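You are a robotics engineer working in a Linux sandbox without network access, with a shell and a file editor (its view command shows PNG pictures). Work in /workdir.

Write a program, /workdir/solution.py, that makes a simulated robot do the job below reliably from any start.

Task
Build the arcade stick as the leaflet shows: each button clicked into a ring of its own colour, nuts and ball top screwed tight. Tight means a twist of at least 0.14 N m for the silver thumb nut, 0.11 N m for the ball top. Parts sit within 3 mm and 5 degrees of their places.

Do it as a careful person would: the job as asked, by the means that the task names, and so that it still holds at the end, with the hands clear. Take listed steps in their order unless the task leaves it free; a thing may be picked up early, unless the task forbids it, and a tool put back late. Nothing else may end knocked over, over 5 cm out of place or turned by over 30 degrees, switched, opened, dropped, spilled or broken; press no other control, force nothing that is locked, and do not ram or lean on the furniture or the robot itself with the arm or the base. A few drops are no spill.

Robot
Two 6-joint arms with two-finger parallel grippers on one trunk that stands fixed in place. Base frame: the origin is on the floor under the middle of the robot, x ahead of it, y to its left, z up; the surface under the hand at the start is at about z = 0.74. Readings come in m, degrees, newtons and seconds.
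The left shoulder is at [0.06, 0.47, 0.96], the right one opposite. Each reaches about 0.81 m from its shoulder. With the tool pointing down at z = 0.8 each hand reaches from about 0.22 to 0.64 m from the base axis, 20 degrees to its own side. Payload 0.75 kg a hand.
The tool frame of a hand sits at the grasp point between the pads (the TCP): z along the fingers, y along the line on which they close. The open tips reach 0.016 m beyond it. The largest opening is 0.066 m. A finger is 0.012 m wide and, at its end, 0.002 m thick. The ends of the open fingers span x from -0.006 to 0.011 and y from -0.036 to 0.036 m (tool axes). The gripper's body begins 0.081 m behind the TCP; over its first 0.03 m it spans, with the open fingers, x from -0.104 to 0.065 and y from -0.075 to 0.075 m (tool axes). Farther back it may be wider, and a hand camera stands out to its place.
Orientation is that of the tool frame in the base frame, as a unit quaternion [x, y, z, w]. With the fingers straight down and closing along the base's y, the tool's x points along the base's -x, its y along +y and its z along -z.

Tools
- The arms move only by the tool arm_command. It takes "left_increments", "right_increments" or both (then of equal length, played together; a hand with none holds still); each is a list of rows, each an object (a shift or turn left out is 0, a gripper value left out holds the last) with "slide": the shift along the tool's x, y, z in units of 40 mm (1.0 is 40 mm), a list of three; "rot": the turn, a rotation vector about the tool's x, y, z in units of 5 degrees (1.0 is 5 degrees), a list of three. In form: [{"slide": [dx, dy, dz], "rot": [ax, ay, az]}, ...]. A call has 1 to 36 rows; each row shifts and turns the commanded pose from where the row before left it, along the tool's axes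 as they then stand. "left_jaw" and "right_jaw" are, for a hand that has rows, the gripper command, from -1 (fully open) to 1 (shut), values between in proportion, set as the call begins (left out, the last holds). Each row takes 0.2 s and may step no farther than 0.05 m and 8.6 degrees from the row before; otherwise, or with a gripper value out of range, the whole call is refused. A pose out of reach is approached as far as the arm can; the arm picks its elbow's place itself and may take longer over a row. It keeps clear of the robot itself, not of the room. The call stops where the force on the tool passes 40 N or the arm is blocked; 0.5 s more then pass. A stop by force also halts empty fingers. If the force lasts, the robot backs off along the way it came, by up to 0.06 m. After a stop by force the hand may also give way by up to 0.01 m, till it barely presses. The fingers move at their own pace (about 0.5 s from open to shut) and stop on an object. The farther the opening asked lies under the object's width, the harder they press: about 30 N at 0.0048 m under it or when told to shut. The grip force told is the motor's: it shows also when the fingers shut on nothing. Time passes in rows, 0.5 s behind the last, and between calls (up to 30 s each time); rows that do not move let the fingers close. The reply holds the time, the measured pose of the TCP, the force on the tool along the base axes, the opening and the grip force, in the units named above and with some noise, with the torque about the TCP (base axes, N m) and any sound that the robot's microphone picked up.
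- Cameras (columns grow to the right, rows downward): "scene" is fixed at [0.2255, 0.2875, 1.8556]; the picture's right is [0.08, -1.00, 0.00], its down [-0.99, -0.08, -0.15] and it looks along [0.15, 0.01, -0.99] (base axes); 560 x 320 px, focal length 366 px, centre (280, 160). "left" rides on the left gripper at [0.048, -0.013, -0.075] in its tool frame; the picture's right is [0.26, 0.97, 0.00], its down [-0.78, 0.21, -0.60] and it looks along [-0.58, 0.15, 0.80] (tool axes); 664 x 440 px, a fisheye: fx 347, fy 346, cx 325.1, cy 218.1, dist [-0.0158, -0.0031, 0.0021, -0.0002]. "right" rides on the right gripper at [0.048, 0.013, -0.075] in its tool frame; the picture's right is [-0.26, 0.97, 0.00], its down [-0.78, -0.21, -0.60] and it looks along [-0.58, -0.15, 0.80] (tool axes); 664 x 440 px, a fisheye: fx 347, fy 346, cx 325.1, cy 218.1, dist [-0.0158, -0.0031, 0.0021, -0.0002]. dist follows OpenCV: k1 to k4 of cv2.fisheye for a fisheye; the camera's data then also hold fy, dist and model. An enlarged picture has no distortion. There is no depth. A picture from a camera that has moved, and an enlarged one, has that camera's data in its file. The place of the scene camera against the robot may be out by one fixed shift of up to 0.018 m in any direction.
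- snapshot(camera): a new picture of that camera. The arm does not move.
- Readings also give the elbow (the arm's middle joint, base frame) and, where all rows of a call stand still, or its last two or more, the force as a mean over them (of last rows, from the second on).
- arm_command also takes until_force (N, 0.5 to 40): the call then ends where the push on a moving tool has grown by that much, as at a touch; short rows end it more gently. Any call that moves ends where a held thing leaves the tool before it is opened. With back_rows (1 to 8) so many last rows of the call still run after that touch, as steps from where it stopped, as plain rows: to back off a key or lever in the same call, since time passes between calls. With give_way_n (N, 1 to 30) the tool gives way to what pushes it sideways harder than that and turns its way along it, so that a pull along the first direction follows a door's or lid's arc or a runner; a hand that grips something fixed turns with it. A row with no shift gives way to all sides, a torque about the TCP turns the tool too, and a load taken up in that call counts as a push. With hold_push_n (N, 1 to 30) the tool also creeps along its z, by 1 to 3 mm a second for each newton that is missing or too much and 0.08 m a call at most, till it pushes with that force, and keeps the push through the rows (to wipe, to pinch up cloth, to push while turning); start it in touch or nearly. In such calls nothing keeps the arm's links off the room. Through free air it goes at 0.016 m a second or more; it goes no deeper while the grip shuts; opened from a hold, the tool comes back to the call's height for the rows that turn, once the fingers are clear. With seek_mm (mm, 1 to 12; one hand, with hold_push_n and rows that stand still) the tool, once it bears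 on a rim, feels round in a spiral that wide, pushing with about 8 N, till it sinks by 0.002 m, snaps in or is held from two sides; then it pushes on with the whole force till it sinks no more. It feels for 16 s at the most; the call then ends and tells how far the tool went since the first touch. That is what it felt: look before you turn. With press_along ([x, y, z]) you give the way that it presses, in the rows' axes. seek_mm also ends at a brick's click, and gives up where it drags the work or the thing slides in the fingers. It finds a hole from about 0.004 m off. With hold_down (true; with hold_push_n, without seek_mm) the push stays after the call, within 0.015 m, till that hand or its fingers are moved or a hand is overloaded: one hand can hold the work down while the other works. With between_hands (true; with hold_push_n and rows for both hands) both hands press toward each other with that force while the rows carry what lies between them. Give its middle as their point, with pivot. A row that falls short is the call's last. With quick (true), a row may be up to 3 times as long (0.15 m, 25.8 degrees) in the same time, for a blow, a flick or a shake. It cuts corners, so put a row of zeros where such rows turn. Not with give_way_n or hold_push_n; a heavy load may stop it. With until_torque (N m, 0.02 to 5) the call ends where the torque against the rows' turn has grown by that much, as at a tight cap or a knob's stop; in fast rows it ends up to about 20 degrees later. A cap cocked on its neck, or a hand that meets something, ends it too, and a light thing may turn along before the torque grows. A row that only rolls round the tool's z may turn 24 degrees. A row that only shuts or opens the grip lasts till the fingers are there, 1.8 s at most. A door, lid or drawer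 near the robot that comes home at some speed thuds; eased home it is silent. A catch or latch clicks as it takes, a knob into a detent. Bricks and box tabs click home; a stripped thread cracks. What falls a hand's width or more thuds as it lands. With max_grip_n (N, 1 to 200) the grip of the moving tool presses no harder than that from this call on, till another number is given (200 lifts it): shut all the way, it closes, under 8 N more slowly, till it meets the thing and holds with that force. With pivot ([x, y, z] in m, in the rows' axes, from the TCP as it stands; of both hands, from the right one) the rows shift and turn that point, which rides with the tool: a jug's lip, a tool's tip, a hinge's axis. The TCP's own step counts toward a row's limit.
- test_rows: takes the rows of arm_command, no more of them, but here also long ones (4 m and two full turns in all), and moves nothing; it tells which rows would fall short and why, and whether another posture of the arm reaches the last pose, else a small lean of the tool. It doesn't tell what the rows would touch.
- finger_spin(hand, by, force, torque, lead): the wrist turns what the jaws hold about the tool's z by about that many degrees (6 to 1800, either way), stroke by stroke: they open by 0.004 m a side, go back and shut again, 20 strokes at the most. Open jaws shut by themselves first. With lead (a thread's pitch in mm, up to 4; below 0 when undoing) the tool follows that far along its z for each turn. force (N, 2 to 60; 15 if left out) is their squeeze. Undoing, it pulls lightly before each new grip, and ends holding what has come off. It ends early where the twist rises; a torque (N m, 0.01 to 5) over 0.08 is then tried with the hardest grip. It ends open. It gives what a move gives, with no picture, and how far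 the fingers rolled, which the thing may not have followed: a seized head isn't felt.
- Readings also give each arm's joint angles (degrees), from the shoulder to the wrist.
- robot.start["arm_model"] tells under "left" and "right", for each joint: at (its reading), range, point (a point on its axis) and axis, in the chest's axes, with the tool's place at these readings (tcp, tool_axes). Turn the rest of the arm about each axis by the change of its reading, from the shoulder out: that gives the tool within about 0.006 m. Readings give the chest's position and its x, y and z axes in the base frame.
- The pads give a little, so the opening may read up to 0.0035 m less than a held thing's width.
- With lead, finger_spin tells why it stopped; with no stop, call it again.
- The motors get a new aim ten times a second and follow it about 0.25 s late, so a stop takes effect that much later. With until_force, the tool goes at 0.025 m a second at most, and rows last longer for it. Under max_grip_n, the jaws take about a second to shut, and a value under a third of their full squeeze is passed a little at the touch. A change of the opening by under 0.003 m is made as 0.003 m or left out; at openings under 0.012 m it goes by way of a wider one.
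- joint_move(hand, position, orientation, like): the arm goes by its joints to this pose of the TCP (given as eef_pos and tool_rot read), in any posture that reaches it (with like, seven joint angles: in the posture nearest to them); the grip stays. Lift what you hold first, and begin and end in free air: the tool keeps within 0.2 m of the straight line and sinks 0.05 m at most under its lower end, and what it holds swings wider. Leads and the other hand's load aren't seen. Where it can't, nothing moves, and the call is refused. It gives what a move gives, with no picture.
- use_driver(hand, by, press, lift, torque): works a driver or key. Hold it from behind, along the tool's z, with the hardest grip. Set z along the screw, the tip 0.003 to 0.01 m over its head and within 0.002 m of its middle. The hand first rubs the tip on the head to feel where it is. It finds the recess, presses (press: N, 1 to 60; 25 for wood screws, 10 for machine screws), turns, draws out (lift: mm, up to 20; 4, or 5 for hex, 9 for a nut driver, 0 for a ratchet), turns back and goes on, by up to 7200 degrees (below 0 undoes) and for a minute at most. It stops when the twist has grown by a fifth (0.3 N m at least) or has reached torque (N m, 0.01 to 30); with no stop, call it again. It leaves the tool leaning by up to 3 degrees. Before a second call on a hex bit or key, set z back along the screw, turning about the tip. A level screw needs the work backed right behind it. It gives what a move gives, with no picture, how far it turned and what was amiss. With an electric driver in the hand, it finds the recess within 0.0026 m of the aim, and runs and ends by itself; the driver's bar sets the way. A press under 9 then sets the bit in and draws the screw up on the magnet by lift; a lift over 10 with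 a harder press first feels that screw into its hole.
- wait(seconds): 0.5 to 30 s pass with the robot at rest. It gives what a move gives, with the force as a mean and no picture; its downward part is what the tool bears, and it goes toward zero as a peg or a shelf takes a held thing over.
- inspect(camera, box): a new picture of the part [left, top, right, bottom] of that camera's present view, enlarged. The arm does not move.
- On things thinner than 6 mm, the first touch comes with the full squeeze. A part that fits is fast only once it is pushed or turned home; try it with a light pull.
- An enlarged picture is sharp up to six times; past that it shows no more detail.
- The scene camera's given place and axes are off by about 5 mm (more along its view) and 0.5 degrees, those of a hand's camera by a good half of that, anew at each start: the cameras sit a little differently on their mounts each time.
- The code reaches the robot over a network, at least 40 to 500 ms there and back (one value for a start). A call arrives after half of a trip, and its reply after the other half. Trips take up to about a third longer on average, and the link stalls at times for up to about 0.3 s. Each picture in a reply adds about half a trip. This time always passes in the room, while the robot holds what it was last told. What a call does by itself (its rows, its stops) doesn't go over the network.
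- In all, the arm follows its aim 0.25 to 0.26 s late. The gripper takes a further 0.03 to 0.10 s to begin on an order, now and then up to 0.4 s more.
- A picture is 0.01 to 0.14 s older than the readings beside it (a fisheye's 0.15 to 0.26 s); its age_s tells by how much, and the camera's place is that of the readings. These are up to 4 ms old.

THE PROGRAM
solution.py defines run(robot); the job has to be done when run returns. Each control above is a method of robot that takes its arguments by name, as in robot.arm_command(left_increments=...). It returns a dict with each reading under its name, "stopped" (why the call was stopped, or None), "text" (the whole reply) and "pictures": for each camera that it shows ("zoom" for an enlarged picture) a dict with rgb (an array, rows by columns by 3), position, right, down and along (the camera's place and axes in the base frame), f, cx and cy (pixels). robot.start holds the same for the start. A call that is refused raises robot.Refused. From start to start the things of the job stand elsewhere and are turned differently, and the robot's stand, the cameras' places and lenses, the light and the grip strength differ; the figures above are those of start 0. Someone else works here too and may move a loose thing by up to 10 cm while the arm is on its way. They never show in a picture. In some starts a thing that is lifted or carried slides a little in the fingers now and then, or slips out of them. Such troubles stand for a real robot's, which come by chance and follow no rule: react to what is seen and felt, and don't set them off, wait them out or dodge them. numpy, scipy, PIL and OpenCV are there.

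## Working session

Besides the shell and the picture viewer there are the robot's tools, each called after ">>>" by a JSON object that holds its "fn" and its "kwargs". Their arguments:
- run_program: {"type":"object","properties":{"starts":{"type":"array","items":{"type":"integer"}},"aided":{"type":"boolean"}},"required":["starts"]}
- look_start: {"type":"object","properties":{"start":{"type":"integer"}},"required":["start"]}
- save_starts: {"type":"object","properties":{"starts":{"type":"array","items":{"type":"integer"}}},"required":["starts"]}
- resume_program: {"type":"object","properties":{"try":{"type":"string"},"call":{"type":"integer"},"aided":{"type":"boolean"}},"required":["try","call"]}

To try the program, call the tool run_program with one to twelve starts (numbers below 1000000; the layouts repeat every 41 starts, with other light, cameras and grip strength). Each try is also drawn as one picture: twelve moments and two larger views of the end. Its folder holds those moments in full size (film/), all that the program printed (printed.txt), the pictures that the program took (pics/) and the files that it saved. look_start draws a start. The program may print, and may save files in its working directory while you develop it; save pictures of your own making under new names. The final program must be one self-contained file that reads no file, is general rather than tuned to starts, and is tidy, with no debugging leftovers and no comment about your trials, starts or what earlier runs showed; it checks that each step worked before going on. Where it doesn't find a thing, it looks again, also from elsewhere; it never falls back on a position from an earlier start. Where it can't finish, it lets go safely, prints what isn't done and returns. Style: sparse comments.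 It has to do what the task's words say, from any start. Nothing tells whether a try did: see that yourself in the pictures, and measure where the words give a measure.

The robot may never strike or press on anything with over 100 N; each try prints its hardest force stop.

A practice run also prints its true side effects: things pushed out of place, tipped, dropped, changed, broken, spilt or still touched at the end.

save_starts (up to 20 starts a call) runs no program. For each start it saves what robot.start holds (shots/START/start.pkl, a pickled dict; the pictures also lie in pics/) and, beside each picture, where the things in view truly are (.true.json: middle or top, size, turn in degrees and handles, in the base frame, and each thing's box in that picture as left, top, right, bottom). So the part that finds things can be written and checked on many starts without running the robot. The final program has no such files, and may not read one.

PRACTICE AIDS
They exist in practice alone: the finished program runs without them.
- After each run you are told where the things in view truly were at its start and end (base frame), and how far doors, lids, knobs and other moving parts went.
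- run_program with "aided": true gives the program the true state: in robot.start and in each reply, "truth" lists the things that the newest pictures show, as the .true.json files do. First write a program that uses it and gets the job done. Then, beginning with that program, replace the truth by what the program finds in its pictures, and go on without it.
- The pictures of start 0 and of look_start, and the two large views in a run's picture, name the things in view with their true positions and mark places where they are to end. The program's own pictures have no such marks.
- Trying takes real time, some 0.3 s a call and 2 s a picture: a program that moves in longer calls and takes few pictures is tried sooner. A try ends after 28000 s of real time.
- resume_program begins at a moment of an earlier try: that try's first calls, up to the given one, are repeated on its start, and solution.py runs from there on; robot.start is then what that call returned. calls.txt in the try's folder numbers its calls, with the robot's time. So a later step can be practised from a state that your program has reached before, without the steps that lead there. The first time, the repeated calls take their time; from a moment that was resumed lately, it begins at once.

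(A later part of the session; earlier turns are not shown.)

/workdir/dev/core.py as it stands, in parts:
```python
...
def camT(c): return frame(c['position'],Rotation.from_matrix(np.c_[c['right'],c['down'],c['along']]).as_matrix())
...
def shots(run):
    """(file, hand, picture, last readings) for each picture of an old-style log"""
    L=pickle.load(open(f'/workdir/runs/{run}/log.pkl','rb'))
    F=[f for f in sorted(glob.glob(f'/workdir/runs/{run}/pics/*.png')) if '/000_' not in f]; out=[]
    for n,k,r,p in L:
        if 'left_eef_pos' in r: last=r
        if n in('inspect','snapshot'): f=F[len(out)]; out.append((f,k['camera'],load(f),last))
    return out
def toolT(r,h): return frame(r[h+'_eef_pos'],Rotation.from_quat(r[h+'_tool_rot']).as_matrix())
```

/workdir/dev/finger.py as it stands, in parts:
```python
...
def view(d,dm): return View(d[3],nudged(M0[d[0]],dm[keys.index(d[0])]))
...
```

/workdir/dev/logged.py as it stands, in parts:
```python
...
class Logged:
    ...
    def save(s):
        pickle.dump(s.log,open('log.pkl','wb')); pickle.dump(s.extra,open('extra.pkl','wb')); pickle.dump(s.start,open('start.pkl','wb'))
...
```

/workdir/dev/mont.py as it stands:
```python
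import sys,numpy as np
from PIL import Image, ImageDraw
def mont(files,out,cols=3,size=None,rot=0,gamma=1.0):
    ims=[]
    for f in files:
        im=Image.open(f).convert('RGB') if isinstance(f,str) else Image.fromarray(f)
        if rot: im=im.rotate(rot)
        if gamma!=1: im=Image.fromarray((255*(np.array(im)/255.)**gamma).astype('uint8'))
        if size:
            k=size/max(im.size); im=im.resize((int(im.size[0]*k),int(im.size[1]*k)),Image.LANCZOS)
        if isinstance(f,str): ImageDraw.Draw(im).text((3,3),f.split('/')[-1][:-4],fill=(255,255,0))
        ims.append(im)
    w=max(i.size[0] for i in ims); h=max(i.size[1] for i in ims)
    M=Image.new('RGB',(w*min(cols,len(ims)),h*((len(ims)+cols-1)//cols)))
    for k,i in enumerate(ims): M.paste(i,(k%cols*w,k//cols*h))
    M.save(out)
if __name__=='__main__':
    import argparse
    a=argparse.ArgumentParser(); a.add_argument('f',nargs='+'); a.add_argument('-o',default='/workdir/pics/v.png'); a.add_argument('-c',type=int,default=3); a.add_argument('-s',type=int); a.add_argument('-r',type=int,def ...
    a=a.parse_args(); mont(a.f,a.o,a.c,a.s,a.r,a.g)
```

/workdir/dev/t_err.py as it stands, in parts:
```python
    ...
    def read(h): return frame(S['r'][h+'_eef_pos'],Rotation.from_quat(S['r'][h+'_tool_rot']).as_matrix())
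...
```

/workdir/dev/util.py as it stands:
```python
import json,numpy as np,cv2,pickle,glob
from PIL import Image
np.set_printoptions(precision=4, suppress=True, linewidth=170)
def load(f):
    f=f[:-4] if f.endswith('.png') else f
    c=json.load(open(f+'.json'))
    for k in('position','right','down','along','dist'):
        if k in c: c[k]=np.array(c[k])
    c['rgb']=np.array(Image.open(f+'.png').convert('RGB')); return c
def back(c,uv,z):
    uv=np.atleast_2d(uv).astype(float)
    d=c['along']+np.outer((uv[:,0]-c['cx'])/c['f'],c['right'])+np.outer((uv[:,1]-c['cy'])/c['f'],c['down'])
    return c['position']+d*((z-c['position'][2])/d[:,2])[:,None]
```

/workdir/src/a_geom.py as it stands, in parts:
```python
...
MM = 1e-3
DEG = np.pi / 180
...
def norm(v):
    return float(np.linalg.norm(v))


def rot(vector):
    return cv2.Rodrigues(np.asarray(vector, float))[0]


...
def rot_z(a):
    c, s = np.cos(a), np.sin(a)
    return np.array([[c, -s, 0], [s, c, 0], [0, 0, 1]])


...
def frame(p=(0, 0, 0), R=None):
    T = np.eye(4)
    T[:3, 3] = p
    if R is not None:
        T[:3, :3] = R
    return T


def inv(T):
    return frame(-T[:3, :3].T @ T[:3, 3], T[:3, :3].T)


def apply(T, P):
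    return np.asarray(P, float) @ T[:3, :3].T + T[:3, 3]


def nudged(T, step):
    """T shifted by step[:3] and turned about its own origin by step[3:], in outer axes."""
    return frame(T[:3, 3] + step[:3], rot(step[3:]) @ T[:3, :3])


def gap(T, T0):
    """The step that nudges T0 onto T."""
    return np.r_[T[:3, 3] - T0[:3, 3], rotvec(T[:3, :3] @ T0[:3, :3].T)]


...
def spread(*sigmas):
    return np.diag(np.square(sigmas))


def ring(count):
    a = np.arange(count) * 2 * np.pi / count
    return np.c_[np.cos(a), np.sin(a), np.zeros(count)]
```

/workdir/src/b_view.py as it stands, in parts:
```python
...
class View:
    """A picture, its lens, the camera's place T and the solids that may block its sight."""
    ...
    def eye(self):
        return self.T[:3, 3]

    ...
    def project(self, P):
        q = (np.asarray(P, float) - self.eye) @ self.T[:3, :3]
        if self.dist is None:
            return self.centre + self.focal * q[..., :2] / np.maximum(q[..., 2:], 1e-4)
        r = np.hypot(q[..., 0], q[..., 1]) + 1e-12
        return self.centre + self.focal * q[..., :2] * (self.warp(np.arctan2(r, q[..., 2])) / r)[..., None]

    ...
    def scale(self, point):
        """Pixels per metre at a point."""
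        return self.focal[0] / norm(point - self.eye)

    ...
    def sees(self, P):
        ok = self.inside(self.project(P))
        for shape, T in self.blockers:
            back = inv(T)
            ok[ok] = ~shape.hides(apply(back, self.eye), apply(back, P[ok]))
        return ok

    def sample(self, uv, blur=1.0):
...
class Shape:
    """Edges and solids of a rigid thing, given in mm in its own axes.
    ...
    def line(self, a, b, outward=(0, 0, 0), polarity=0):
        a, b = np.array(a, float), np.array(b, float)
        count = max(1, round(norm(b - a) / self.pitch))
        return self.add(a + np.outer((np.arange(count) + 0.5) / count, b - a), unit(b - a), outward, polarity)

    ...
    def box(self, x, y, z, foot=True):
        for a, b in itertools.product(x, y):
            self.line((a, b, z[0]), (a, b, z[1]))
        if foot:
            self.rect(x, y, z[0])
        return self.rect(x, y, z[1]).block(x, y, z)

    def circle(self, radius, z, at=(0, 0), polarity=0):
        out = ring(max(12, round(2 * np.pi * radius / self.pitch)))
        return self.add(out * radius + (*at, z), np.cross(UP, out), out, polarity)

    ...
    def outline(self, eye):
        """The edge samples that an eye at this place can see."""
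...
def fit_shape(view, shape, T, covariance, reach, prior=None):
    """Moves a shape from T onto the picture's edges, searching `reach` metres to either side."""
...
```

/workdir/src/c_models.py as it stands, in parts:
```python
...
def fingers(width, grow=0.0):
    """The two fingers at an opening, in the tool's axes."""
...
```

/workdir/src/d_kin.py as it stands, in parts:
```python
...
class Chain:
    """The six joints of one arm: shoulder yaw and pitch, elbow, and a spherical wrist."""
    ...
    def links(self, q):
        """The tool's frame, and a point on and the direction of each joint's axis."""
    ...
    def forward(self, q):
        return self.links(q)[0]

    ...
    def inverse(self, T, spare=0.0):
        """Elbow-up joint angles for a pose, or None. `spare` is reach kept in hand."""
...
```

```bash
cd /workdir && ls runs/008_start4 runs/008_start4/film | head -40; python3 dev/mont.py shots/4/pics/000_scene.png shots/8/pics/000_scene.png -c 2 -s 700; cat > /tmp/a.py <<'E'
import sys; sys.path.insert(0,'/workdir/dev')
from core import *
for s in (4,8):
    L=pickle.load(open(f'/workdir/runs/008_start{s}/log.pkl','rb')); st=pickle.load(open(f'/workdir/runs/008_start{s}/start.pkl','rb'))
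    print(st['left_eef_pos'],st['left_tool_rot'],st['left_joint angles'], L[6][2]['left_joint angles'],L[6][2]['time'],L[4][2].get('time'))
    print([(t['name'],t.get('centre',t.get('top'))) for t in st['truth'] if 'button' not in t['name'] and 'nut' not in t['name']])
E
python3 /tmp/a.py
```

```text
runs/008_start4:
calls.txt
extra.pkl
film
film.png
log.pkl
pics
printed.txt
solution.py
start.pkl

runs/008_start4/film:
00_0s.png
01_10s.png
02_22s.png
03_41s.png
04_54s.png
05_72s.png
06_98s.png
07_113s.png
08_126s.png
09_140s.png
10_158s.png
11_172s.png
[0.3478, 0.0554, 1.0201] [0.003, 1.0, 0.007, -0.005] [55.2, 32.4, 0.0, 50.3, 0.0, 98.4, 54.9] [-17.2, 40.1, 0.0, 49.6, 0.2, 90.8, -17.9] 7.4 None
[('steel weight', [0.599, 0.142, 0.756]), ('encoder board', [0.591, 0.277, 0.755]), ('lever unit', [0.561, 0.483, 0.794]), ('dust washer', [0.57, -0.122, 0.761]), ('shaft sleeve', [0.354, -0.259, 0.762])]
[0.34, 0.0934, 1.0066] [0.001, 1.0, 0.007, -0.006] [53.3, 23.2, 0.0, 67.9, 0.1, 89.9, 53.2] [-21.5, 40.6, 0.0, 50.3, 0.2, 90.6, -21.8] 9.3 None
[('steel weight', [0.544, 0.086, 0.756]), ('encoder board', [0.563, 0.386, 0.755]), ('lever unit', [0.493, 0.458, 0.794]), ('dust washer', [0.52, -0.072, 0.761]), ('shaft sleeve', [0.42, -0.144, 0.762])]
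```

View /workdir/pics/v.png

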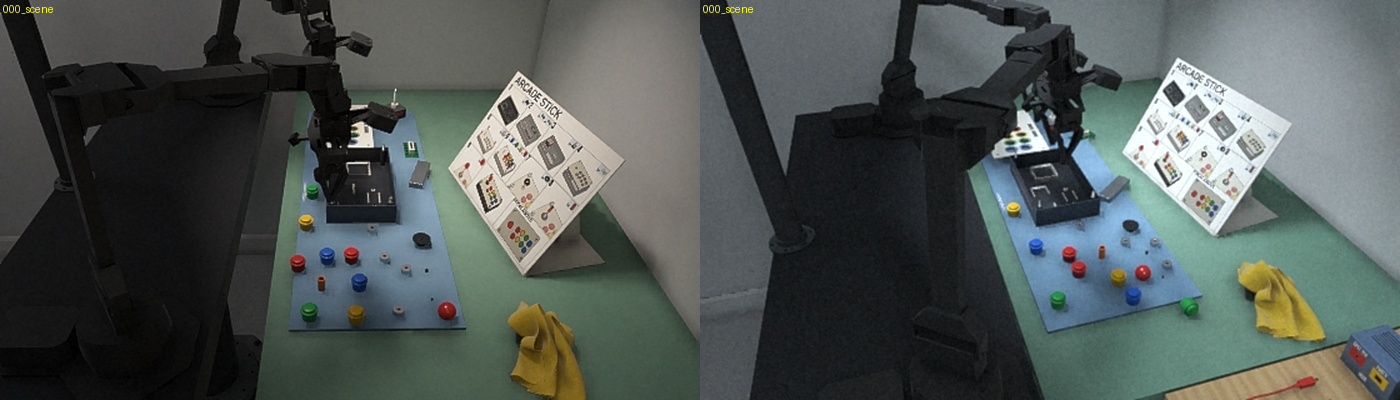

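View /workdir/runs/008_start4/film.png

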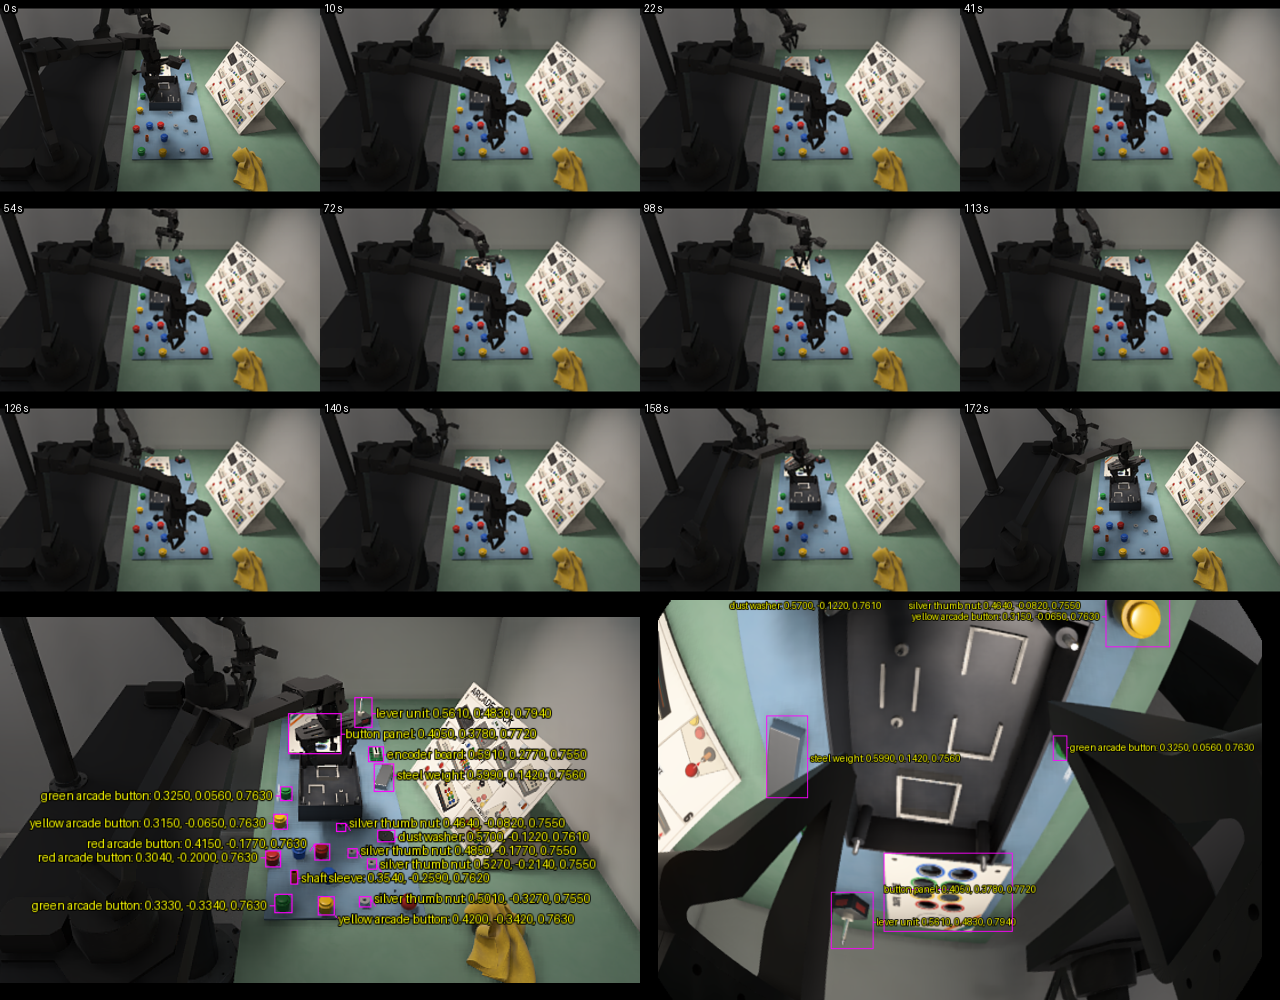

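```bash
cd /workdir
cat > dev/an8.py <<'E'
from core import *
HOLES=[(15,16),(-27,16),(25,-22),(-17,-22),(25,-60),(-17,-60),(19,-98),(-23,-98)]
def panel():
    s=Shape(pitch=3); s.box((-80,80),(-130,130),(-4,0))
    for at in HOLES: s.circle(18.5,0,at,-1).circle(15.8,0,at,1)
    s.circle(10,0,(0,78),-1)
    for a in(-1,1):
        for b in(-1,1): s.circle(3.3,0,(a*66,b*116),-1)
    return s
PAN=panel()
def mount_fit(c_list):
    pass
out={}
for s in (0,4,8,9):
    run=f'008_start{s}'; S=shots(run); ex=pickle.load(open(f'/workdir/runs/{run}/extra.pkl','rb')); TP=frame(ex['PP'])
    rec=[]
    for i,(f,h,c,r) in enumerate(S):
        Tt=toolT(r,h)
        if h!='left' or not(4<=i<16 or 24<=i<46): continue
        v=View(c,camT(c),[(fingers(r[h+'_gripper_width'],3),Tt)])
        best=None
        for dx,dy in itertools.product((-.012,0,.012),repeat=2) if i<16 or i==24 else [(0,0)]:
            T0=nudged(TP if i<=24 else last,np.r_[dx,dy,0,0,0,0])
            ft=fit_shape(v,PAN,T0,spread(.02,.02,.02,.07,.07,.07),0.007)
            if best is None or ft.score>best.score: best=ft
        last=best.T
        rec.append(dict(i=i,q=np.array(r['left_joint angles']),T=Tt,cam=camT(c),P=best.T,info=best.information,score=best.score,cmd=r.get('cmd'),F=r['left_wrist_force'],tq=r['left_ft_torque']))
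    out[s]=rec
    print(s,[round(x['score'],2) for x in rec])
    for x in rec[:12:3]: print(gap(x['P'],TP)*[1e3,1e3,1e3,57.3,57.3,57.3])
pickle.dump(out,open('an8.pkl','wb'))
E
cd dev && time python3 an8.py; cat > /tmp/a.py <<'E'
import sys; sys.path.insert(0,'/workdir/dev')
from core import *
c=load('/workdir/shots/4/pics/000_scene.png'); k=560/700
print(back(c,np.array([[420,91],[500,91],[528,93],[690,335]])*k,0.74))
E
python3 /tmp/a.py
```

```text
0 [0.26, 0.71, 0.67, 0.21, 0.74, 0.58, 0.24, 0.72, 0.79, 0.84, 0.8, 0.33, 0.43, 0.45, 0.45, 0.45, 0.48, 0.46, 0.47, 0.47, 0.46, 0.45, 0.45, 0.47, 0.41, 0.43, 0.43, 0.43, 0.45, 0.45, 0.46, 0.44, 0.43, 0.44]
[-2.4218  1.6581  1.0772  0.8459 -1.2722  1.3738]
[-1.9996  9.7826 -5.5566 -0.896  -0.5794  0.7399]
[ 0.492  10.7887 -3.4253 -0.5162 -1.018   0.8304]
[ 0.105   4.3462 -3.9273  1.3485 -0.2217  1.3404]
4 [0.17, 0.74, 0.53, 0.73, 0.2, 0.22, 0.86, 0.82, 0.74, 0.14, 0.79, 0.85, 0.65, 0.62, 0.62, 0.63, 0.55, 0.6, 0.62, 0.6, 0.55, 0.64, 0.61, 0.62, 0.62, 0.6, 0.58, 0.58, 0.6, 0.65, 0.6, 0.61, 0.62, 0.66]
[ -7.1113 -12.2753   1.5356  -0.4347  -0.5246   1.1031]
[-7.6811 -8.4657  1.3262 -2.1753  0.9476  2.2585]
[-13.5537  -8.5879  -2.2604  -2.0908   1.3748   1.9858]
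[-2.474  -8.7698 -0.7221  0.3363 -0.6817  0.7835]
8 [0.19, 0.63, 0.17, 0.38, 0.64, 0.75, 0.15, 0.69, 0.2, 0.66, 0.74, 0.26, 0.11, 0.59, 0.6, 0.6, 0.59, 0.58, 0.6, 0.6, 0.61, 0.6, 0.62, 0.6, 0.6, 0.61, 0.59, 0.62, 0.62, 0.62, 0.61, 0.6, 0.59, 0.61]
[-12.684   11.2852  -3.3774   3.2698  -0.22    -2.9845]
[-4.4134 16.9543 -5.8489  3.7501  0.3488 -2.936 ]
[  8.3655 -13.0757  -2.1873   2.492    2.7637  -2.4714]
[ 0.5629 11.7727 -6.285   3.8643  0.2105 -3.3465]
9 [0.06, 0.07, 0.12, 0.09, 0.06, 0.06, 0.19, 0.09, 0.13, 0.11, 0.14, 0.26, 0.09, 0.44, 0.43, 0.43, 0.43, 0.43, 0.44, 0.44, 0.43, 0.44, 0.45, 0.42, 0.44, 0.44, 0.42, 0.44, 0.43, 0.44, 0.43, 0.44, 0.43, 0.43]
[-14.5389  11.0763   1.1104   1.0396   0.9025  -0.9141]
[-12.1388  13.5162   5.2662  -0.3132   0.635   -0.6383]
[ -7.8896 -10.528   -2.1185   1.6342   1.1242  -4.1404]
[-10.5654  11.7428  -0.1587  -0.1474   1.0173  -1.5006]
[[ 0.6761  0.7188  0.74  ]
 [ 0.9547  0.7124  0.74  ]
 [ 1.0475  0.6939  0.74  ]
 [ 1.0478 -0.3737  0.74  ]]
real	0m23.551s
user	0m22.882s
sys	0m0.333s
```

```bash
cd /workdir && cat >> src/b_view.py <<'E'


class Plan:
    """A picture laid flat on the level of a point, `half` metres to each side, for template searches."""

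    def __init__(self, view, middle, half, grain):
        self.view, self.grain = view, grain
        self.shape = tuple(2 * np.ceil(np.broadcast_to(half, 2) / grain).astype(int) + 1)
        self.origin = middle - np.r_[np.array(self.shape) // 2 * grain, 0]
        self.points = self.origin + grain * np.stack([*np.indices(self.shape), np.zeros(self.shape)], -1)
        self.rgb = view.sample(view.project(self.points), 0.5 * grain * view.scale(middle))
        coarse = self.points[::3, ::3]
        seen = view.sees(coarse.reshape(-1, 3)).reshape(coarse.shape[:2]).astype(np.uint8)
        self.seen = cv2.erode(cv2.resize(seen, self.shape[::-1], interpolation=cv2.INTER_NEAREST), np.ones((5, 5))) > 0
        self.responses = None

    def edge_responses(self):
        if self.responses is None:
            dx, dy = np.gradient(cv2.GaussianBlur(np.sqrt(self.rgb + 6), (0, 0), 0.8), axis=(0, 1))
            across = np.array([np.linalg.norm(dx * c + dy * s, axis=-1) for c, s, _ in ring(16)[:8]], np.float32)
            strength = np.clip((2 * across - 2.5 * np.roll(across, 4, 0) - 0.08) / 0.5, 0, 1)
            strength = np.array([cv2.GaussianBlur(cv2.dilate(s, np.ones((3, 3))), (0, 0), 0.8) for s in strength])
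            self.responses = (strength - 0.5 * strength.mean(0)) * self.seen
        return self.responses

    def match(self, shape, T):
        """For each cell, how well the edges of a shape that is turned like T and stands there agree."""
        samples = shape.outline(apply(inv(T), self.view.eye))
        samples = samples[::len(samples) // 250 + 1]
        rays = [apply(T, samples[:, :3] + d * samples[:, 3:6]) - self.view.eye for d in (0, 1e-4)]
        a, b = (self.view.eye + r * (self.origin[2] - self.view.eye[2]) / r[:, 2:] for r in rays)
        bins = np.round(np.arctan2(b[:, 0] - a[:, 0], a[:, 1] - b[:, 1]) * 8 / np.pi).astype(int) % 8
        cells = np.round((a - T[:3, 3])[:, :2] / self.grain).astype(int)
        pad = np.abs(cells).max()
        responses = np.pad(self.edge_responses(), ((0, 0), (pad, pad), (pad, pad)))
        total = np.zeros(self.shape, np.float32)
        for k, (i, j) in zip(bins, cells + pad):
            total += responses[k, i:i + self.shape[0], j:j + self.shape[1]]
        return total / len(cells)

    def best_places(self, shape, poses, span, count=3):
        """The best few of the poses, each shifted on the level by up to `span`."""
        found = []
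        for T in poses:
            score = self.match(shape, T)
            score[np.linalg.norm(self.points[..., :2] - T[:2, 3], axis=-1) > span] = 0
            peaks = np.argwhere((score >= cv2.dilate(score, np.ones((7, 7)))) & (score > 0.6 * score.max()))
            found += [(score[i, j], frame([*self.points[i, j, :2], T[2, 3]], T[:3, :3])) for i, j in peaks]
        return [T for _, T in sorted(found, key=lambda item: -item[0])[:count]]
E
cat > /tmp/e.py <<'E'
import re
s=open('/workdir/dev/an8.py').read()
a=s.index("        for dx,dy in"); b=s.index("        last=best.T")
s=s[:a]+'''        if i<16 or i==24:
            pl=Plan(v,TP[:3,3],(0.15,0.2),0.002); C=pl.best_places(PAN,[frame(TP[:3,3],rot_z(a*DEG)) for a in(-6,-3,0,3,6)],0.06,4)
        else: C=[last]
        for T0 in C:
            ft=fit_shape(v,PAN,T0,spread(.02,.02,.02,.07,.07,.07),0.007)
            if best is None or ft.score>best.score: best=ft
'''+s[b:]
open('/workdir/dev/an8.py','w').write(s)
E
python3 /tmp/e.py; cd dev && time python3 an8.py
```

```text
0 [0.68, 0.71, 0.68, 0.71, 0.74, 0.83, 0.87, 0.72, 0.79, 0.84, 0.8, 0.87, 0.43, 0.45, 0.45, 0.45, 0.48, 0.46, 0.47, 0.47, 0.46, 0.45, 0.45, 0.47, 0.41, 0.43, 0.43, 0.43, 0.45, 0.45, 0.46, 0.44, 0.43, 0.45]
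[-4.174   3.0047 -4.5429  0.9363  0.6671  1.3214]
[-2.1899  5.097  -3.6832  1.1876  0.1219  1.3169]
[-0.0385  6.479  -1.1888  0.8993 -0.395   1.4361]
[ 0.1053  4.3462 -3.9278  1.3484 -0.2212  1.3393]
4 [0.59, 0.76, 0.53, 0.73, 0.65, 0.86, 0.86, 0.82, 0.74, 0.75, 0.79, 0.85, 0.65, 0.62, 0.62, 0.63, 0.55, 0.6, 0.62, 0.6, 0.55, 0.64, 0.61, 0.62, 0.62, 0.6, 0.58, 0.58, 0.6, 0.65, 0.6, 0.61, 0.62, 0.66]
[ -4.1973 -10.9615   4.2048  -2.3384   0.8361   2.3191]
[-7.6799 -8.4655  1.3264 -2.1753  0.9475  2.257 ]
[-13.5526  -8.5877  -2.261   -2.0913   1.3738   1.9844]
[-4.6794 -4.4694  0.3177 -2.1193  0.7387  2.5416]
8 [0.51, 0.66, 0.59, 0.63, 0.65, 0.75, 0.79, 0.69, 0.73, 0.66, 0.74, 0.77, 0.59, 0.59, 0.6, 0.6, 0.59, 0.58, 0.6, 0.6, 0.61, 0.6, 0.62, 0.6, 0.6, 0.61, 0.59, 0.62, 0.62, 0.62, 0.61, 0.6, 0.59, 0.61]
[-15.4451  13.5058 -10.4437   3.826    1.5154  -3.2333]
[-4.4367 17.0833 -6.236   3.9578  0.5583 -3.037 ]
[ 7.2135 21.2999  0.7197  3.9496 -0.8176 -1.9332]
[ 0.5642 11.775  -6.2838  3.8643  0.2118 -3.3479]
9 [0.66, 0.53, 0.67, 0.63, 0.74, 0.79, 0.85, 0.68, 0.72, 0.83, 0.74, 0.87, 0.43, 0.43, 0.43, 0.43, 0.43, 0.43, 0.44, 0.44, 0.43, 0.44, 0.45, 0.42, 0.44, 0.44, 0.42, 0.44, 0.43, 0.44, 0.43, 0.44, 0.43, 0.43]
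[-23.1318  12.0275  -6.825    4.7551   2.9738  -6.3968]
[-13.663   16.7361  -2.3147   5.3448   2.2739  -6.2691]
[-4.1721 27.0048  3.4603  6.4135  1.2993 -4.9884]
[-11.5075  13.3136  -2.8644   5.1206   1.9448  -6.7165]
real	0m15.732s
user	0m15.678s
sys	0m0.244s
```

```bash
cd /workdir/dev && cat > an8b.py <<'E'
from core import *
from scipy.optimize import least_squares
D=pickle.load(open('an8.pkl','rb')); U=np.array([1e3,1e3,1e3,57.3,57.3,57.3])
def grav(ch,q):
    T,p,a=ch.links(q); m=[(0.8,(p[1]+p[2])/2),(0.9,(p[2]+p[3])/2),(0.9,p[3]+0.5*(T[:3,3]-p[3]))]
    tau=np.zeros(6)
    for j in range(6):
        for k,(mm,c) in enumerate(m):
            if k>=(0 if j<2 else 1 if j<4 else 2): tau[j]+=a[j]@np.cross(c-p[j],[0,0,-9.81*mm])
    return tau
for s,rec in D.items():
    st=pickle.load(open(f'../runs/008_start{s}/start.pkl','rb')); ex=pickle.load(open(f'../runs/008_start{s}/extra.pkl','rb')); TP=frame(ex['PP']); ch=Chain(st,'left')
    for x in rec: x['q6']=ch.inverse(x['T']); x['g']=grav(ch,x['q6']); x['qc']=ch.inverse(x['cmd']); x['sg']=np.tanh((x['qc']-x['q6'])/(np.array([.12,.7,.55,.2,.25,.2])*DEG*0.5))
    for name,use in (('off+mount',(0,1)),('+sag',(0,1,2)),('+sag+base',(0,1,2,4)),('+sag+lash',(0,1,2,3))):
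        def pred(z,x):
            z=z.reshape(5,6)*np.array([k in use for k in range(5)])[:,None]
            q=x['q6']+(z[0]+z[2]*x['g']+z[3]*x['sg'])*DEG
            Tt=nudged(np.eye(4),z[4]/U)@ch.forward(q)@nudged(np.eye(4),z[1]/U)
            return x['T']@inv(Tt)@TP
        def res(z):
            r=[gap(pred(z,x),x['P'])*U/[.3,.3,.3,.1,.1,.05]*(1 if x['i']<16 else .5) for x in rec]
            return np.r_[np.ravel(r),z[:6]/3,z[6:9]/5,z[9:12]/.5,z[12:18]/1,z[18:24]/.5,z[24:]/[5,5,5,1,1,1]]
        o=least_squares(res,np.zeros(30),loss='soft_l1'); R=np.array([gap(pred(o.x,x),x['P'])*U for x in rec])
        print(s,name,'rms big',np.sqrt((R[:12]**2).mean(0)).round(2),'small sd',R[12:].std(0).round(2))
        if len(use)==4 and use[-1]==3: print(o.x.reshape(5,6)[:4].round(2))
print(np.array([x['g'] for x in rec[:12:3]]).round(1))
E
python3 an8b.py
```

```text
0 off+mount rms big [0.72 0.36 0.82 0.08 0.13 0.04] small sd [0.33 0.26 0.21 0.05 0.11 0.13]
0 +sag rms big [0.29 0.31 0.28 0.13 0.13 0.03] small sd [0.33 0.27 0.22 0.05 0.11 0.13]
0 +sag+base rms big [0.16 0.22 0.21 0.06 0.09 0.02] small sd [0.33 0.26 0.22 0.05 0.11 0.13]
0 +sag+lash rms big [0.28 0.29 0.27 0.13 0.13 0.03] small sd [0.33 0.27 0.2  0.05 0.11 0.13]
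[[-0.15  1.36 -0.99  0.63  1.12 -1.65]
 [ 1.66 -0.58 -3.    0.37 -0.04  0.04]
 [-0.   -0.1   0.04 -0.71 -0.14 -0.  ]
 [ 0.    0.01 -0.03 -0.01 -0.03  0.01]]
4 off+mount rms big [0.48 0.68 0.55 0.17 0.12 0.13] small sd [0.42 0.25 0.37 0.07 0.1  0.05]
4 +sag rms big [0.45 0.74 0.58 0.17 0.13 0.12] small sd [0.42 0.26 0.37 0.07 0.1  0.05]
4 +sag+base rms big [0.32 0.26 0.39 0.07 0.11 0.11] small sd [0.41 0.23 0.37 0.07 0.1  0.04]
4 +sag+lash rms big [0.43 0.6  0.58 0.13 0.12 0.15] small sd [0.42 0.29 0.37 0.07 0.1  0.05]
[[ 0.73  0.46 -0.11 -2.6  -0.53 -0.49]
 [-0.47 -2.83 -0.63  0.07  0.14  0.01]
 [-0.   -0.02  0.07 -0.12 -0.31  0.  ]
 [-0.02  0.06 -0.06  0.05 -0.12  0.01]]
8 off+mount rms big [0.41 0.82 0.25 0.18 0.14 0.06] small sd [0.11 0.15 0.11 0.03 0.02 0.01]
8 +sag rms big [0.33 0.27 0.3  0.11 0.13 0.03] small sd [0.11 0.14 0.11 0.03 0.03 0.01]
8 +sag+base rms big [0.17 0.17 0.21 0.04 0.07 0.04] small sd [0.11 0.13 0.1  0.02 0.02 0.01]
8 +sag+lash rms big [0.31 0.24 0.3  0.12 0.13 0.03] small sd [0.11 0.14 0.11 0.03 0.03 0.01]
[[-1.96  0.27  0.57  4.33 -0.54 -1.2 ]
 [ 4.07 -1.62 -5.36  0.16  0.01  0.03]
 [ 0.   -0.06 -0.07 -0.98 -0.01 -0.  ]
 [ 0.05  0.19  0.01 -0.01 -0.03  0.03]]
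9 off+mount rms big [0.46 1.29 1.13 0.27 0.17 0.07] small sd [0.14 0.16 0.13 0.04 0.02 0.03]
9 +sag rms big [0.22 0.64 0.52 0.31 0.21 0.06] small sd [0.14 0.17 0.13 0.04 0.02 0.03]
9 +sag+base rms big [0.11 0.13 0.17 0.08 0.08 0.05] small sd [0.12 0.15 0.13 0.04 0.02 0.03]
9 +sag+lash rms big [0.2  0.64 0.49 0.31 0.21 0.06] small sd [0.17 0.24 0.15 0.05 0.03 0.03]
[[-2.44 -1.36  0.49  6.24 -1.52  0.57]
 [-0.11 -1.41  1.34  0.38 -0.03 -0.02]
 [ 0.    0.14  0.06  1.09  0.14 -0.  ]
 [-0.01 -0.05  0.    0.04  0.01  0.  ]]
[[ 0.   5.9  3.4 -0.3 -0.2 -0. ]
 [ 0.   5.6  3.5 -0.1 -0.1 -0. ]
 [ 0.   4.4  3.9  0.   0.1 -0. ]
 [ 0.   5.5  3.3 -0.1 -0.1 -0. ]]
```

```bash
cd /workdir
cd dev && cat > an8c.py <<'E'
from core import *
import itertools
from PIL import ImageDraw
exec(open('an8b.py').read().split('for s,rec')[0])
im=Image.new('RGB',(1260,800),'white'); d=ImageDraw.Draw(im)
for si,s in enumerate((0,4,8,9)):
    st=pickle.load(open(f'../runs/008_start{s}/start.pkl','rb')); L=pickle.load(open(f'../runs/008_start{s}/log.pkl','rb')); ch=Chain(st,'left')
    R=[r for n,k,r,p in L if 'left_increments' in k and 'cmd' in r]
    q=np.array([ch.inverse(toolT(r,'left')) for r in R])/DEG; qc=np.array([ch.inverse(r['cmd']) for r in R])/DEG
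    dq=np.diff(q,axis=0); e=(qc-q)[1:]
    for j in range(6):
        x0,y0=j*210+105,si*200+100; d.line([x0-100,y0,x0+100,y0],'gray'); d.line([x0,y0-95,x0,y0+95],'gray')
        for a,b in zip(dq[:,j],e[:,j]):
            x=x0+np.sign(a)*np.log10(1+abs(a)/0.03)*28; y=y0-b*80; d.ellipse([x-2,y-2,x+2,y+2],'red')
im.save('../pics/v.png')
E
python3 an8c.py
```

```text
Traceback (most recent call last):
  File "/workdir/dev/an8c.py", line 9, in <module>
    q=np.array([ch.inverse(toolT(r,'left')) for r in R])/DEG; qc=np.array([ch.inverse(r['cmd']) for r in R])/DEG
      ~~~~~~~~^^^^^^^^^^^^^^^^^^^^^^^^^^^^^^^^^^^^^^^^^^
ValueError: setting an array element with a sequence. The requested array has an inhomogeneous shape after 1 dimensions. The detected shape was (48,) + inhomogeneous part.
```

```bash
cd /workdir/dev && sed -i "s/and 'cmd' in r\]/and 'cmd' in r and ch.inverse(r['cmd']) is not None and ch.inverse(toolT(r,'left')) is not None]/" an8c.py && python3 an8c.py
```

```text
(no output)
```

View /workdir/pics/v.png

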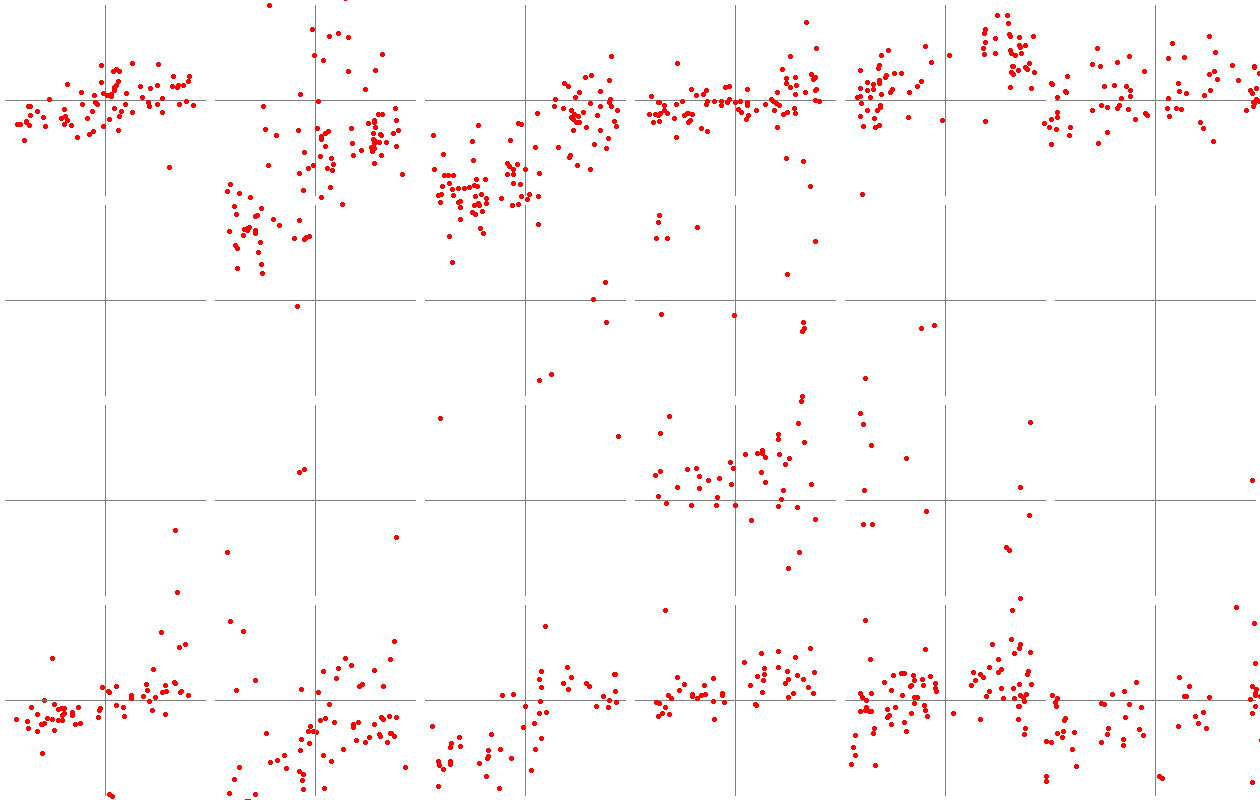

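```bash
cd /workdir/dev && cat > an8d.py <<'E'
from core import *
from scipy.optimize import least_squares
exec(open('an8b.py').read().split('for s,rec')[0])
def rows2T(T,rows):
    out=[]
    for r in rows: T=T@frame(np.array(r.get('slide',[0,0,0]))*.04,rot(np.array(r.get('rot',[0,0,0]))*5*DEG)); out.append(T)
    return out
for s in (0,4,8,9):
    st=pickle.load(open(f'../runs/008_start{s}/start.pkl','rb')); L=pickle.load(open(f'../runs/008_start{s}/log.pkl','rb')); ch=Chain(st,'left')
    seq=[]; T=None
    for n,k,r,p in L:
        if n=='joint_move' and k['hand']=='left':
            T=toolT(r,'left') if r['stopped'] else frame(k['position'],Rotation.from_quat(k['orientation']).as_matrix())
            if s in(0,9): print('jm',gap(toolT(r,'left'),T)*U)
        elif 'left_increments' in k:
            P=rows2T(T,k['left_increments']); T=P[-1]; Q=[ch.inverse(t) for t in P]; q=ch.inverse(toolT(r,'left'))
            if any('reach' in a for a in r): print('reach',len(seq))
            if q is None or any(x is None for x in Q): break
            seq.append((np.array(Q)/DEG,q/DEG,grav(ch,q),toolT(r,'left'),T,np.array(r['left_joint angles'])[[0,1,3,4,5,6]]))
    print(s,len(seq),'ik-vs-joint',np.std([x[1]-x[5] for x in seq],0).round(2),np.mean([x[1]-x[5] for x in seq],0).round(2))
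    for j in range(6):
        def res(z):
            out=[]
            for a,b in zip(seq,seq[1:]):
                q=a[1][j]
                for qc in b[0][:,j]: c=qc+z[0]+z[1]*b[2][j]; q=np.clip(q,c-z[2],c+z[2])
                out.append(q-b[1][j])
            return np.r_[out,z[1]*0.01]
        o=least_squares(res,[0,0,0.3],loss='soft_l1',f_scale=0.1); print('  J',j,o.x.round(2),'rms big/small',np.sqrt(np.mean(o.fun[3:22]**2)).round(2),np.sqrt(np.mean(o.fun[24:44]**2)).round(2))
E
python3 an8d.py
```

```text
jm [-4.9     0.6    -8.9    -0.573   1.1459  0.4584]
0 77 ik-vs-joint [0.04 0.05 0.06 0.09 0.09 0.1 ] [ 0.02  0.05 -0.04  0.02 -0.03  0.04]
  J 0 [0.05 0.   0.22] rms big/small 0.13 0.2
  J 1 [0.27 0.13 0.62] rms big/small 0.22 0.06
  J 2 [ 1.21 -0.17  0.51] rms big/small 0.21 0.16
  J 3 [0.02 0.12 0.11] rms big/small 0.15 0.16
  J 4 [-0.35 -0.25  0.27] rms big/small 0.22 0.2
  J 5 [-0.06  0.    0.15] rms big/small 0.22 0.28
4 20 ik-vs-joint [0.05 0.06 0.07 0.07 0.08 0.08] [ 0.01 -0.02  0.08 -0.01 -0.09  0.05]
  J 0 [0.24 0.   0.17] rms big/small 0.18 nan
  J 1 [-0.87  0.16  0.59] rms big/small 0.29 nan
  J 2 [-1.92  0.63  0.31] rms big/small 0.35 nan
  J 3 [-1.3  -0.94  0.15] rms big/small 0.28 nan
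  J 4 [-0.38 -0.57  0.11] rms big/small 0.27 nan
  J 5 [0.59 0.   0.23] rms big/small 0.41 nan
8 50 ik-vs-joint [0.04 0.05 0.06 0.07 0.08 0.08] [-0.02  0.03 -0.   -0.01 -0.05  0.03]
  J 0 [0.27 0.   0.21] rms big/small 0.29 0.1
  J 1 [-0.97  0.17  0.61] rms big/small 0.43 0.09
  J 2 [-0.62  0.37  0.43] rms big/small 0.73 0.12
  J 3 [-1.59 -1.42  0.27] rms big/small 0.52 0.19
  J 4 [-0.57 -0.28  0.16] rms big/small 0.42 0.22
  J 5 [1.19 0.   0.41] rms big/small 0.5 0.44
jm [-3.1     0.5    -7.8    -0.4584  1.0314  0.3438]
9 50 ik-vs-joint [0.04 0.05 0.09 0.06 0.1  0.07] [ 0.03 -0.01 -0.02  0.   -0.    0.08]
  J 0 [0.05 0.   0.15] rms big/small 0.1 0.09
  J 1 [0.33 0.1  0.58] rms big/small 0.14 0.1
  J 2 [0.14 0.04 0.44] rms big/small 0.19 0.13
  J 3 [-0.15  0.26  0.15] rms big/small 0.17 0.13
  J 4 [0.03 0.97 0.12] rms big/small 0.18 0.14
  J 5 [0.16 0.   0.21] rms big/small 0.25 0.19
numpy/_core/fromnumeric.py:3860: RuntimeWarning: Mean of empty slice.
  return _methods._mean(a, axis=axis, dtype=dtype,
numpy/_core/_methods.py:144: RuntimeWarning: invalid value encountered in scalar divide
  ret = ret.dtype.type(ret / rcount)
```

```bash
cd /workdir/dev && cat > /tmp/a.py <<'E'
import sys; sys.path.insert(0,'/workdir/dev')
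from core import *
U=np.array([1e3,1e3,1e3,57.3,57.3,57.3])
L=pickle.load(open('/workdir/runs/008_start9/log.pkl','rb'))
print(L[14][3]); print({k:v for k,v in L[13][2].items() if k!='cmd'})
for s in (0,9):
  S=shots(f'008_start{s}')
  M=np.array([(inv(toolT(r,h))@camT(c))[:3,3] for f,h,c,r in S[24:46]]); print(M.std(0)*1e3)
  print([round(c['age_s'],2) for f,h,c,r in S[24:34]])
E
python3 /tmp/a.py 2>&1 | cut -c1-1500
```

```text
{}
{'stopped': None, '1.08 times; it has an f, cx and cy of its own': '', 'truth': [{'name': 'steel weight', 'centre': [0.589, 0.126, 0.756], 'size': [0.11, 0.034, 0.016], 'yaw': 94.0, 'tilt': 0, 'foot_top_z': [0.748, 0.764]}, {'name': 'encoder board', 'centre': [0.521, 0.377, 0.755], 'size': [0.08, 0.038, 0.015], 'yaw': -13.0, 'tilt': 0, 'foot_top_z': [0.748, 0.763]}, {'name': 'lever unit', 'centre': [0.558, 0.526, 0.794], 'size': [0.052, 0.052, 0.093], 'yaw': -114.0, 'tilt': 0, 'foot_top_z': [0.748, 0.841]}, {'name': 'button panel', 'centre': [0.405, 0.478, 0.772], 'size': [0.26, 0.16, 0.004], 'yaw': -90.0, 'tilt': 0, 'foot_top_z': [0.77, 0.774]}, {'name': 'dust washer', 'centre': [0.57, -0.022, 0.761], 'size': [0.04, 0.04, 0.003], 'yaw': 90.0, 'tilt': 0, 'foot_top_z': [0.76, 0.763]}, {'name': 'shaft sleeve', 'centre': [0.443, -0.182, 0.762], 'size': [0.015, 0.015, 0.029], 'yaw': -139.0, 'tilt': 0, 'foot_top_z': [0.748, 0.777]}, {'name': 'silver thumb nut', 'centre': [0.476, 0.014, 0.755], 'size': [0.022, 0.021, 0.014], 'yaw': 9.0, 'tilt': 0, 'foot_top_z': [0.748, 0.762]}, {'name': 'silver thumb nut', 'centre': [0.472, -0.053, 0.755], 'size': [0.022, 0.021, 0.014], 'yaw': 179.0, 'tilt': 0, 'foot_top_z': [0.748, 0.762]}, {'name': 'silver thumb nut', 'centre': [0.585, -0.087, 0.755], 'size': [0.022, 0.021, 0.014], 'yaw': -31.0, 'tilt': 0, 'foot_top_z':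 [0.748, 0.762]}, {'name': 'silver thumb nut', 'centre': [0.492, -0.108, 0.755], 'size': [0.022, 0.021, 0.014], 'yaw': 153.0, 'ti
[0.1293 0.1715 0.218 ]
[0.21, 0.23, 0.22, 0.21, 0.21, 0.21, 0.2, 0.21, 0.21, 0.22]
[0.1604 0.1563 0.204 ]
[0.18, 0.18, 0.19, 0.18, 0.2, 0.19, 0.2, 0.2, 0.19, 0.19]
```

```bash
cd /workdir/dev && cat > /tmp/a.py <<'E'
import sys; sys.path.insert(0,'/workdir/dev')
from core import *
L=pickle.load(open('/workdir/runs/008_start9/log.pkl','rb'))
print(L[13][3]); print({k:v for k,v in L[14][2].items() if k not in('cmd','truth')})
st=pickle.load(open('/workdir/runs/008_start9/start.pkl','rb'))
print({k:v for k,v in st['pictures']['left'].items() if k!='rgb'})
E
python3 /tmp/a.py 2>&1 | cut -c1-1500
```

```text
{'zoom': {'position': array([0.4565, 0.5321, 1.0032]), 'right': array([-0.6524, -0.7074,  0.2721]), 'down': array([-0.608 ,  0.7029,  0.3694]), 'along': array([-0.4526,  0.0755, -0.8885]), 'f': 375.6, 'cx': 309.9, 'cy': 448.7, 'age_s': 0.207}}
{'stopped': None, 'time': 28.6, 'left_eef_pos': [0.3533, 0.4916, 0.9076], 'left_tool_rot': [0.185, 0.973, -0.048, 0.128], 'left_wrist_force': [1.9, 0.6, -0.4], 'left_ft_torque': [0.01, 0.07, -0.05], 'left_gripper_width': 0.0659, 'left_gripper_force': 0.1, 'left_joint angles': [-11.4, -10.8, 0.0, 134.4, 14.9, 45.7, -42.3], 'left_elbow': [0.062, 0.4702, 1.2657], 'right_eef_pos': [0.4481, -0.4493, 0.9427], 'right_tool_rot': [-0.001, 1.0, 0.001, -0.01], 'right_wrist_force': [0.0, -0.1, -0.5], 'right_ft_torque': [0.01, 0.03, 0.05], 'right_gripper_width': 0.0659, 'right_gripper_force': 0.1, 'right_joint angles': [3.0, 10.0, 0.0, 100.1, 0.2, 71.1, 2.8], 'right_elbow': [0.1701, -0.464, 1.2448], "left joints allow a turn about the tool's z of": [130.0, -210.0], 'chest position': [-0.0001, 0.0002, 0.9598], 'chest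 axes': [[1.0, 0.0, 0.0], [0.0, 1.0, 0.0], [0.0, 0.0, 1.0]]}
{'position': array([0.2683, 0.1458, 1.1151]), 'right': array([-0.253 ,  0.9674,  0.0139]), 'down': array([0.7827, 0.1963, 0.5907]), 'along': array([ 0.5687,  0.1602, -0.8068]), 'f': 347.0, 'cx': 325.1, 'cy': 218.1, 'fy': 346.0, 'dist': array([-0.0158, -0.0031,  0.0021, -0.0002]), 'model': 'fisheye', 'age_s': 0.18}
```

```bash
cd /workdir/dev && cat > an8e.py <<'E'
from core import *
exec(open('an8b.py').read().split('for s,rec')[0])
G={'off':[2,1.5,1.5,4,1.5,1.5],'mount':[4,4,4,.3,.3,.3],'sag':[1e-3,.15,.15,.5,.5,1e-3],'gain':[1,1,1,1,1,1],'bshift':[2,2,2,1e-3,1e-3,1e-3],'btilt':[1e-3]*3+[.5,.5,1e-3],'f':[1]+[1e-3]*5,'len':[2,2,2,1e-3,1e-3,1e-3],'yaw':[1e-3]*5+[3]}
K=list(G); sig=np.ravel([G[k] for k in K]); W=np.array([.15,.15,.15,.05,.05,.03])
models=[('off mount bshift',),('off mount bshift yaw',),('off mount bshift yaw sag',),('off mount bshift yaw gain',),('off mount bshift yaw btilt',),('off mount bshift yaw f',),('off mount bshift yaw len',),('off mount bshift yaw sag btilt',),('off mount bshift yaw sag btilt gain f len',)]
tab={m:[] for m in models}
for s,rec in D.items():
    st=pickle.load(open(f'../runs/008_start{s}/start.pkl','rb')); ex=pickle.load(open(f'../runs/008_start{s}/extra.pkl','rb')); TP=frame(ex['PP']); ch=Chain(st,'left'); rec=rec[:13]
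    for x in rec: x['q6']=ch.inverse(x['T']); x['g']=grav(ch,x['q6'])
    qm=np.mean([x['q6'] for x in rec],0); u0,f0,h0=ch.upper.copy(),ch.fore,ch.hand
    def pred(z,x):
        z=dict(zip(K,z.reshape(-1,6)))
        q=x['q6']+(z['off']+z['sag']*x['g']+z['gain']*(x['q6']-qm))*DEG
        ch.upper=u0+np.r_[z['len'][0],0,z['len'][1]]*MM; ch.fore=f0+z['len'][2]*MM
        Tt=nudged(ch.forward(q),z['bshift']/U); Tt=frame(TP[:3,3],rot((z['btilt']+z['yaw'])[3:]*DEG))@frame(-TP[:3,3])@Tt@nudged(np.eye(4),z['mount']/U)
        P=x['T']@inv(Tt)@TP; X=inv(x['cam'])@P; X[2,3]*=1+z['f'][0]/100
        return x['cam']@X
    z=np.zeros(len(sig))
    for it in range(4):
        r=np.ravel([gap(x['P'],pred(z,x))*U/W for x in rec]); J=np.array([(r-np.ravel([gap(x['P'],pred(z+e*1e-3,x))*U/W for x in rec]))/1e-3 for e in np.eye(len(z))]).T
        y=r+J@z; z=np.linalg.solve(J.T@J+np.diag(sig**-2.),J.T@y)
    print(s,{k:v.round(2).tolist() for k,v in zip(K,z.reshape(-1,6)) if k in('sag','gain')},'b',z[24:27].round(1),z[33:35].round(2),'f',z[36].round(2),'len',z[42:45].round(1),'yaw',z[-1].round(2))
    for m in models:
        use=np.repeat([k in m[0].split() for k in K],6); C=(J[:,use]*sig[use]**2)@J[:,use].T+np.eye(len(y))
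        tab[m].append(round(0.5*y@np.linalg.solve(C,y)+0.5*np.linalg.slogdet(C)[1]))
for m in models: print(m[0].ljust(45),tab[m])
E
python3 an8e.py
```

```text
0 {'sag': [0.0, 0.01, 0.13, -0.32, 0.21, 0.0], 'gain': [-0.09, 0.12, 0.13, -0.11, 0.11, -0.0]} b [ 2.5  1.2 -0.3] [0.04 0.29] f -0.51 len [-0.1 -0.7  1. ] yaw -0.01
4 {'sag': [0.0, 0.16, 0.12, -0.49, 0.48, 0.0], 'gain': [-0.27, -0.66, -0.26, -0.4, -0.22, -0.01]} b [ 2.  -0.6  1. ] [ 0.25 -0.14] f 0.01 len [-1.  -3.9  0.6] yaw -0.19
8 {'sag': [0.0, -0.02, -0.16, -0.51, 0.09, 0.0], 'gain': [0.04, -0.16, -0.07, -0.1, 0.17, -0.01]} b [ 3.6 -0.1  1.4] [ 0.   -0.68] f -0.35 len [ 0.1  0.9 -1. ] yaw -0.64
9 {'sag': [0.0, -0.05, -0.01, -0.8, 0.15, 0.0], 'gain': [-0.07, -0.07, -0.64, -0.77, -0.34, 0.01]} b [-3.8  0.3  1.7] [-0.37 -0.36] f 0.7 len [0.2 0.1 1.1] yaw -0.32
off mount bshift                              [137, 462, 220, 240]
off mount bshift yaw                          [139, 464, 222, 238]
off mount bshift yaw sag                      [142, 390, 152, 231]
off mount bshift yaw gain                     [153, 337, 161, 248]
off mount bshift yaw btilt                    [125, 381, 120, 125]
off mount bshift yaw f                        [140, 455, 223, 239]
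off mount bshift yaw len                      [142, 336, 208, 227]
off mount bshift yaw sag btilt                [130, 295, 124, 131]
off mount bshift yaw sag btilt gain f len     [142, 274, 134, 135]
```

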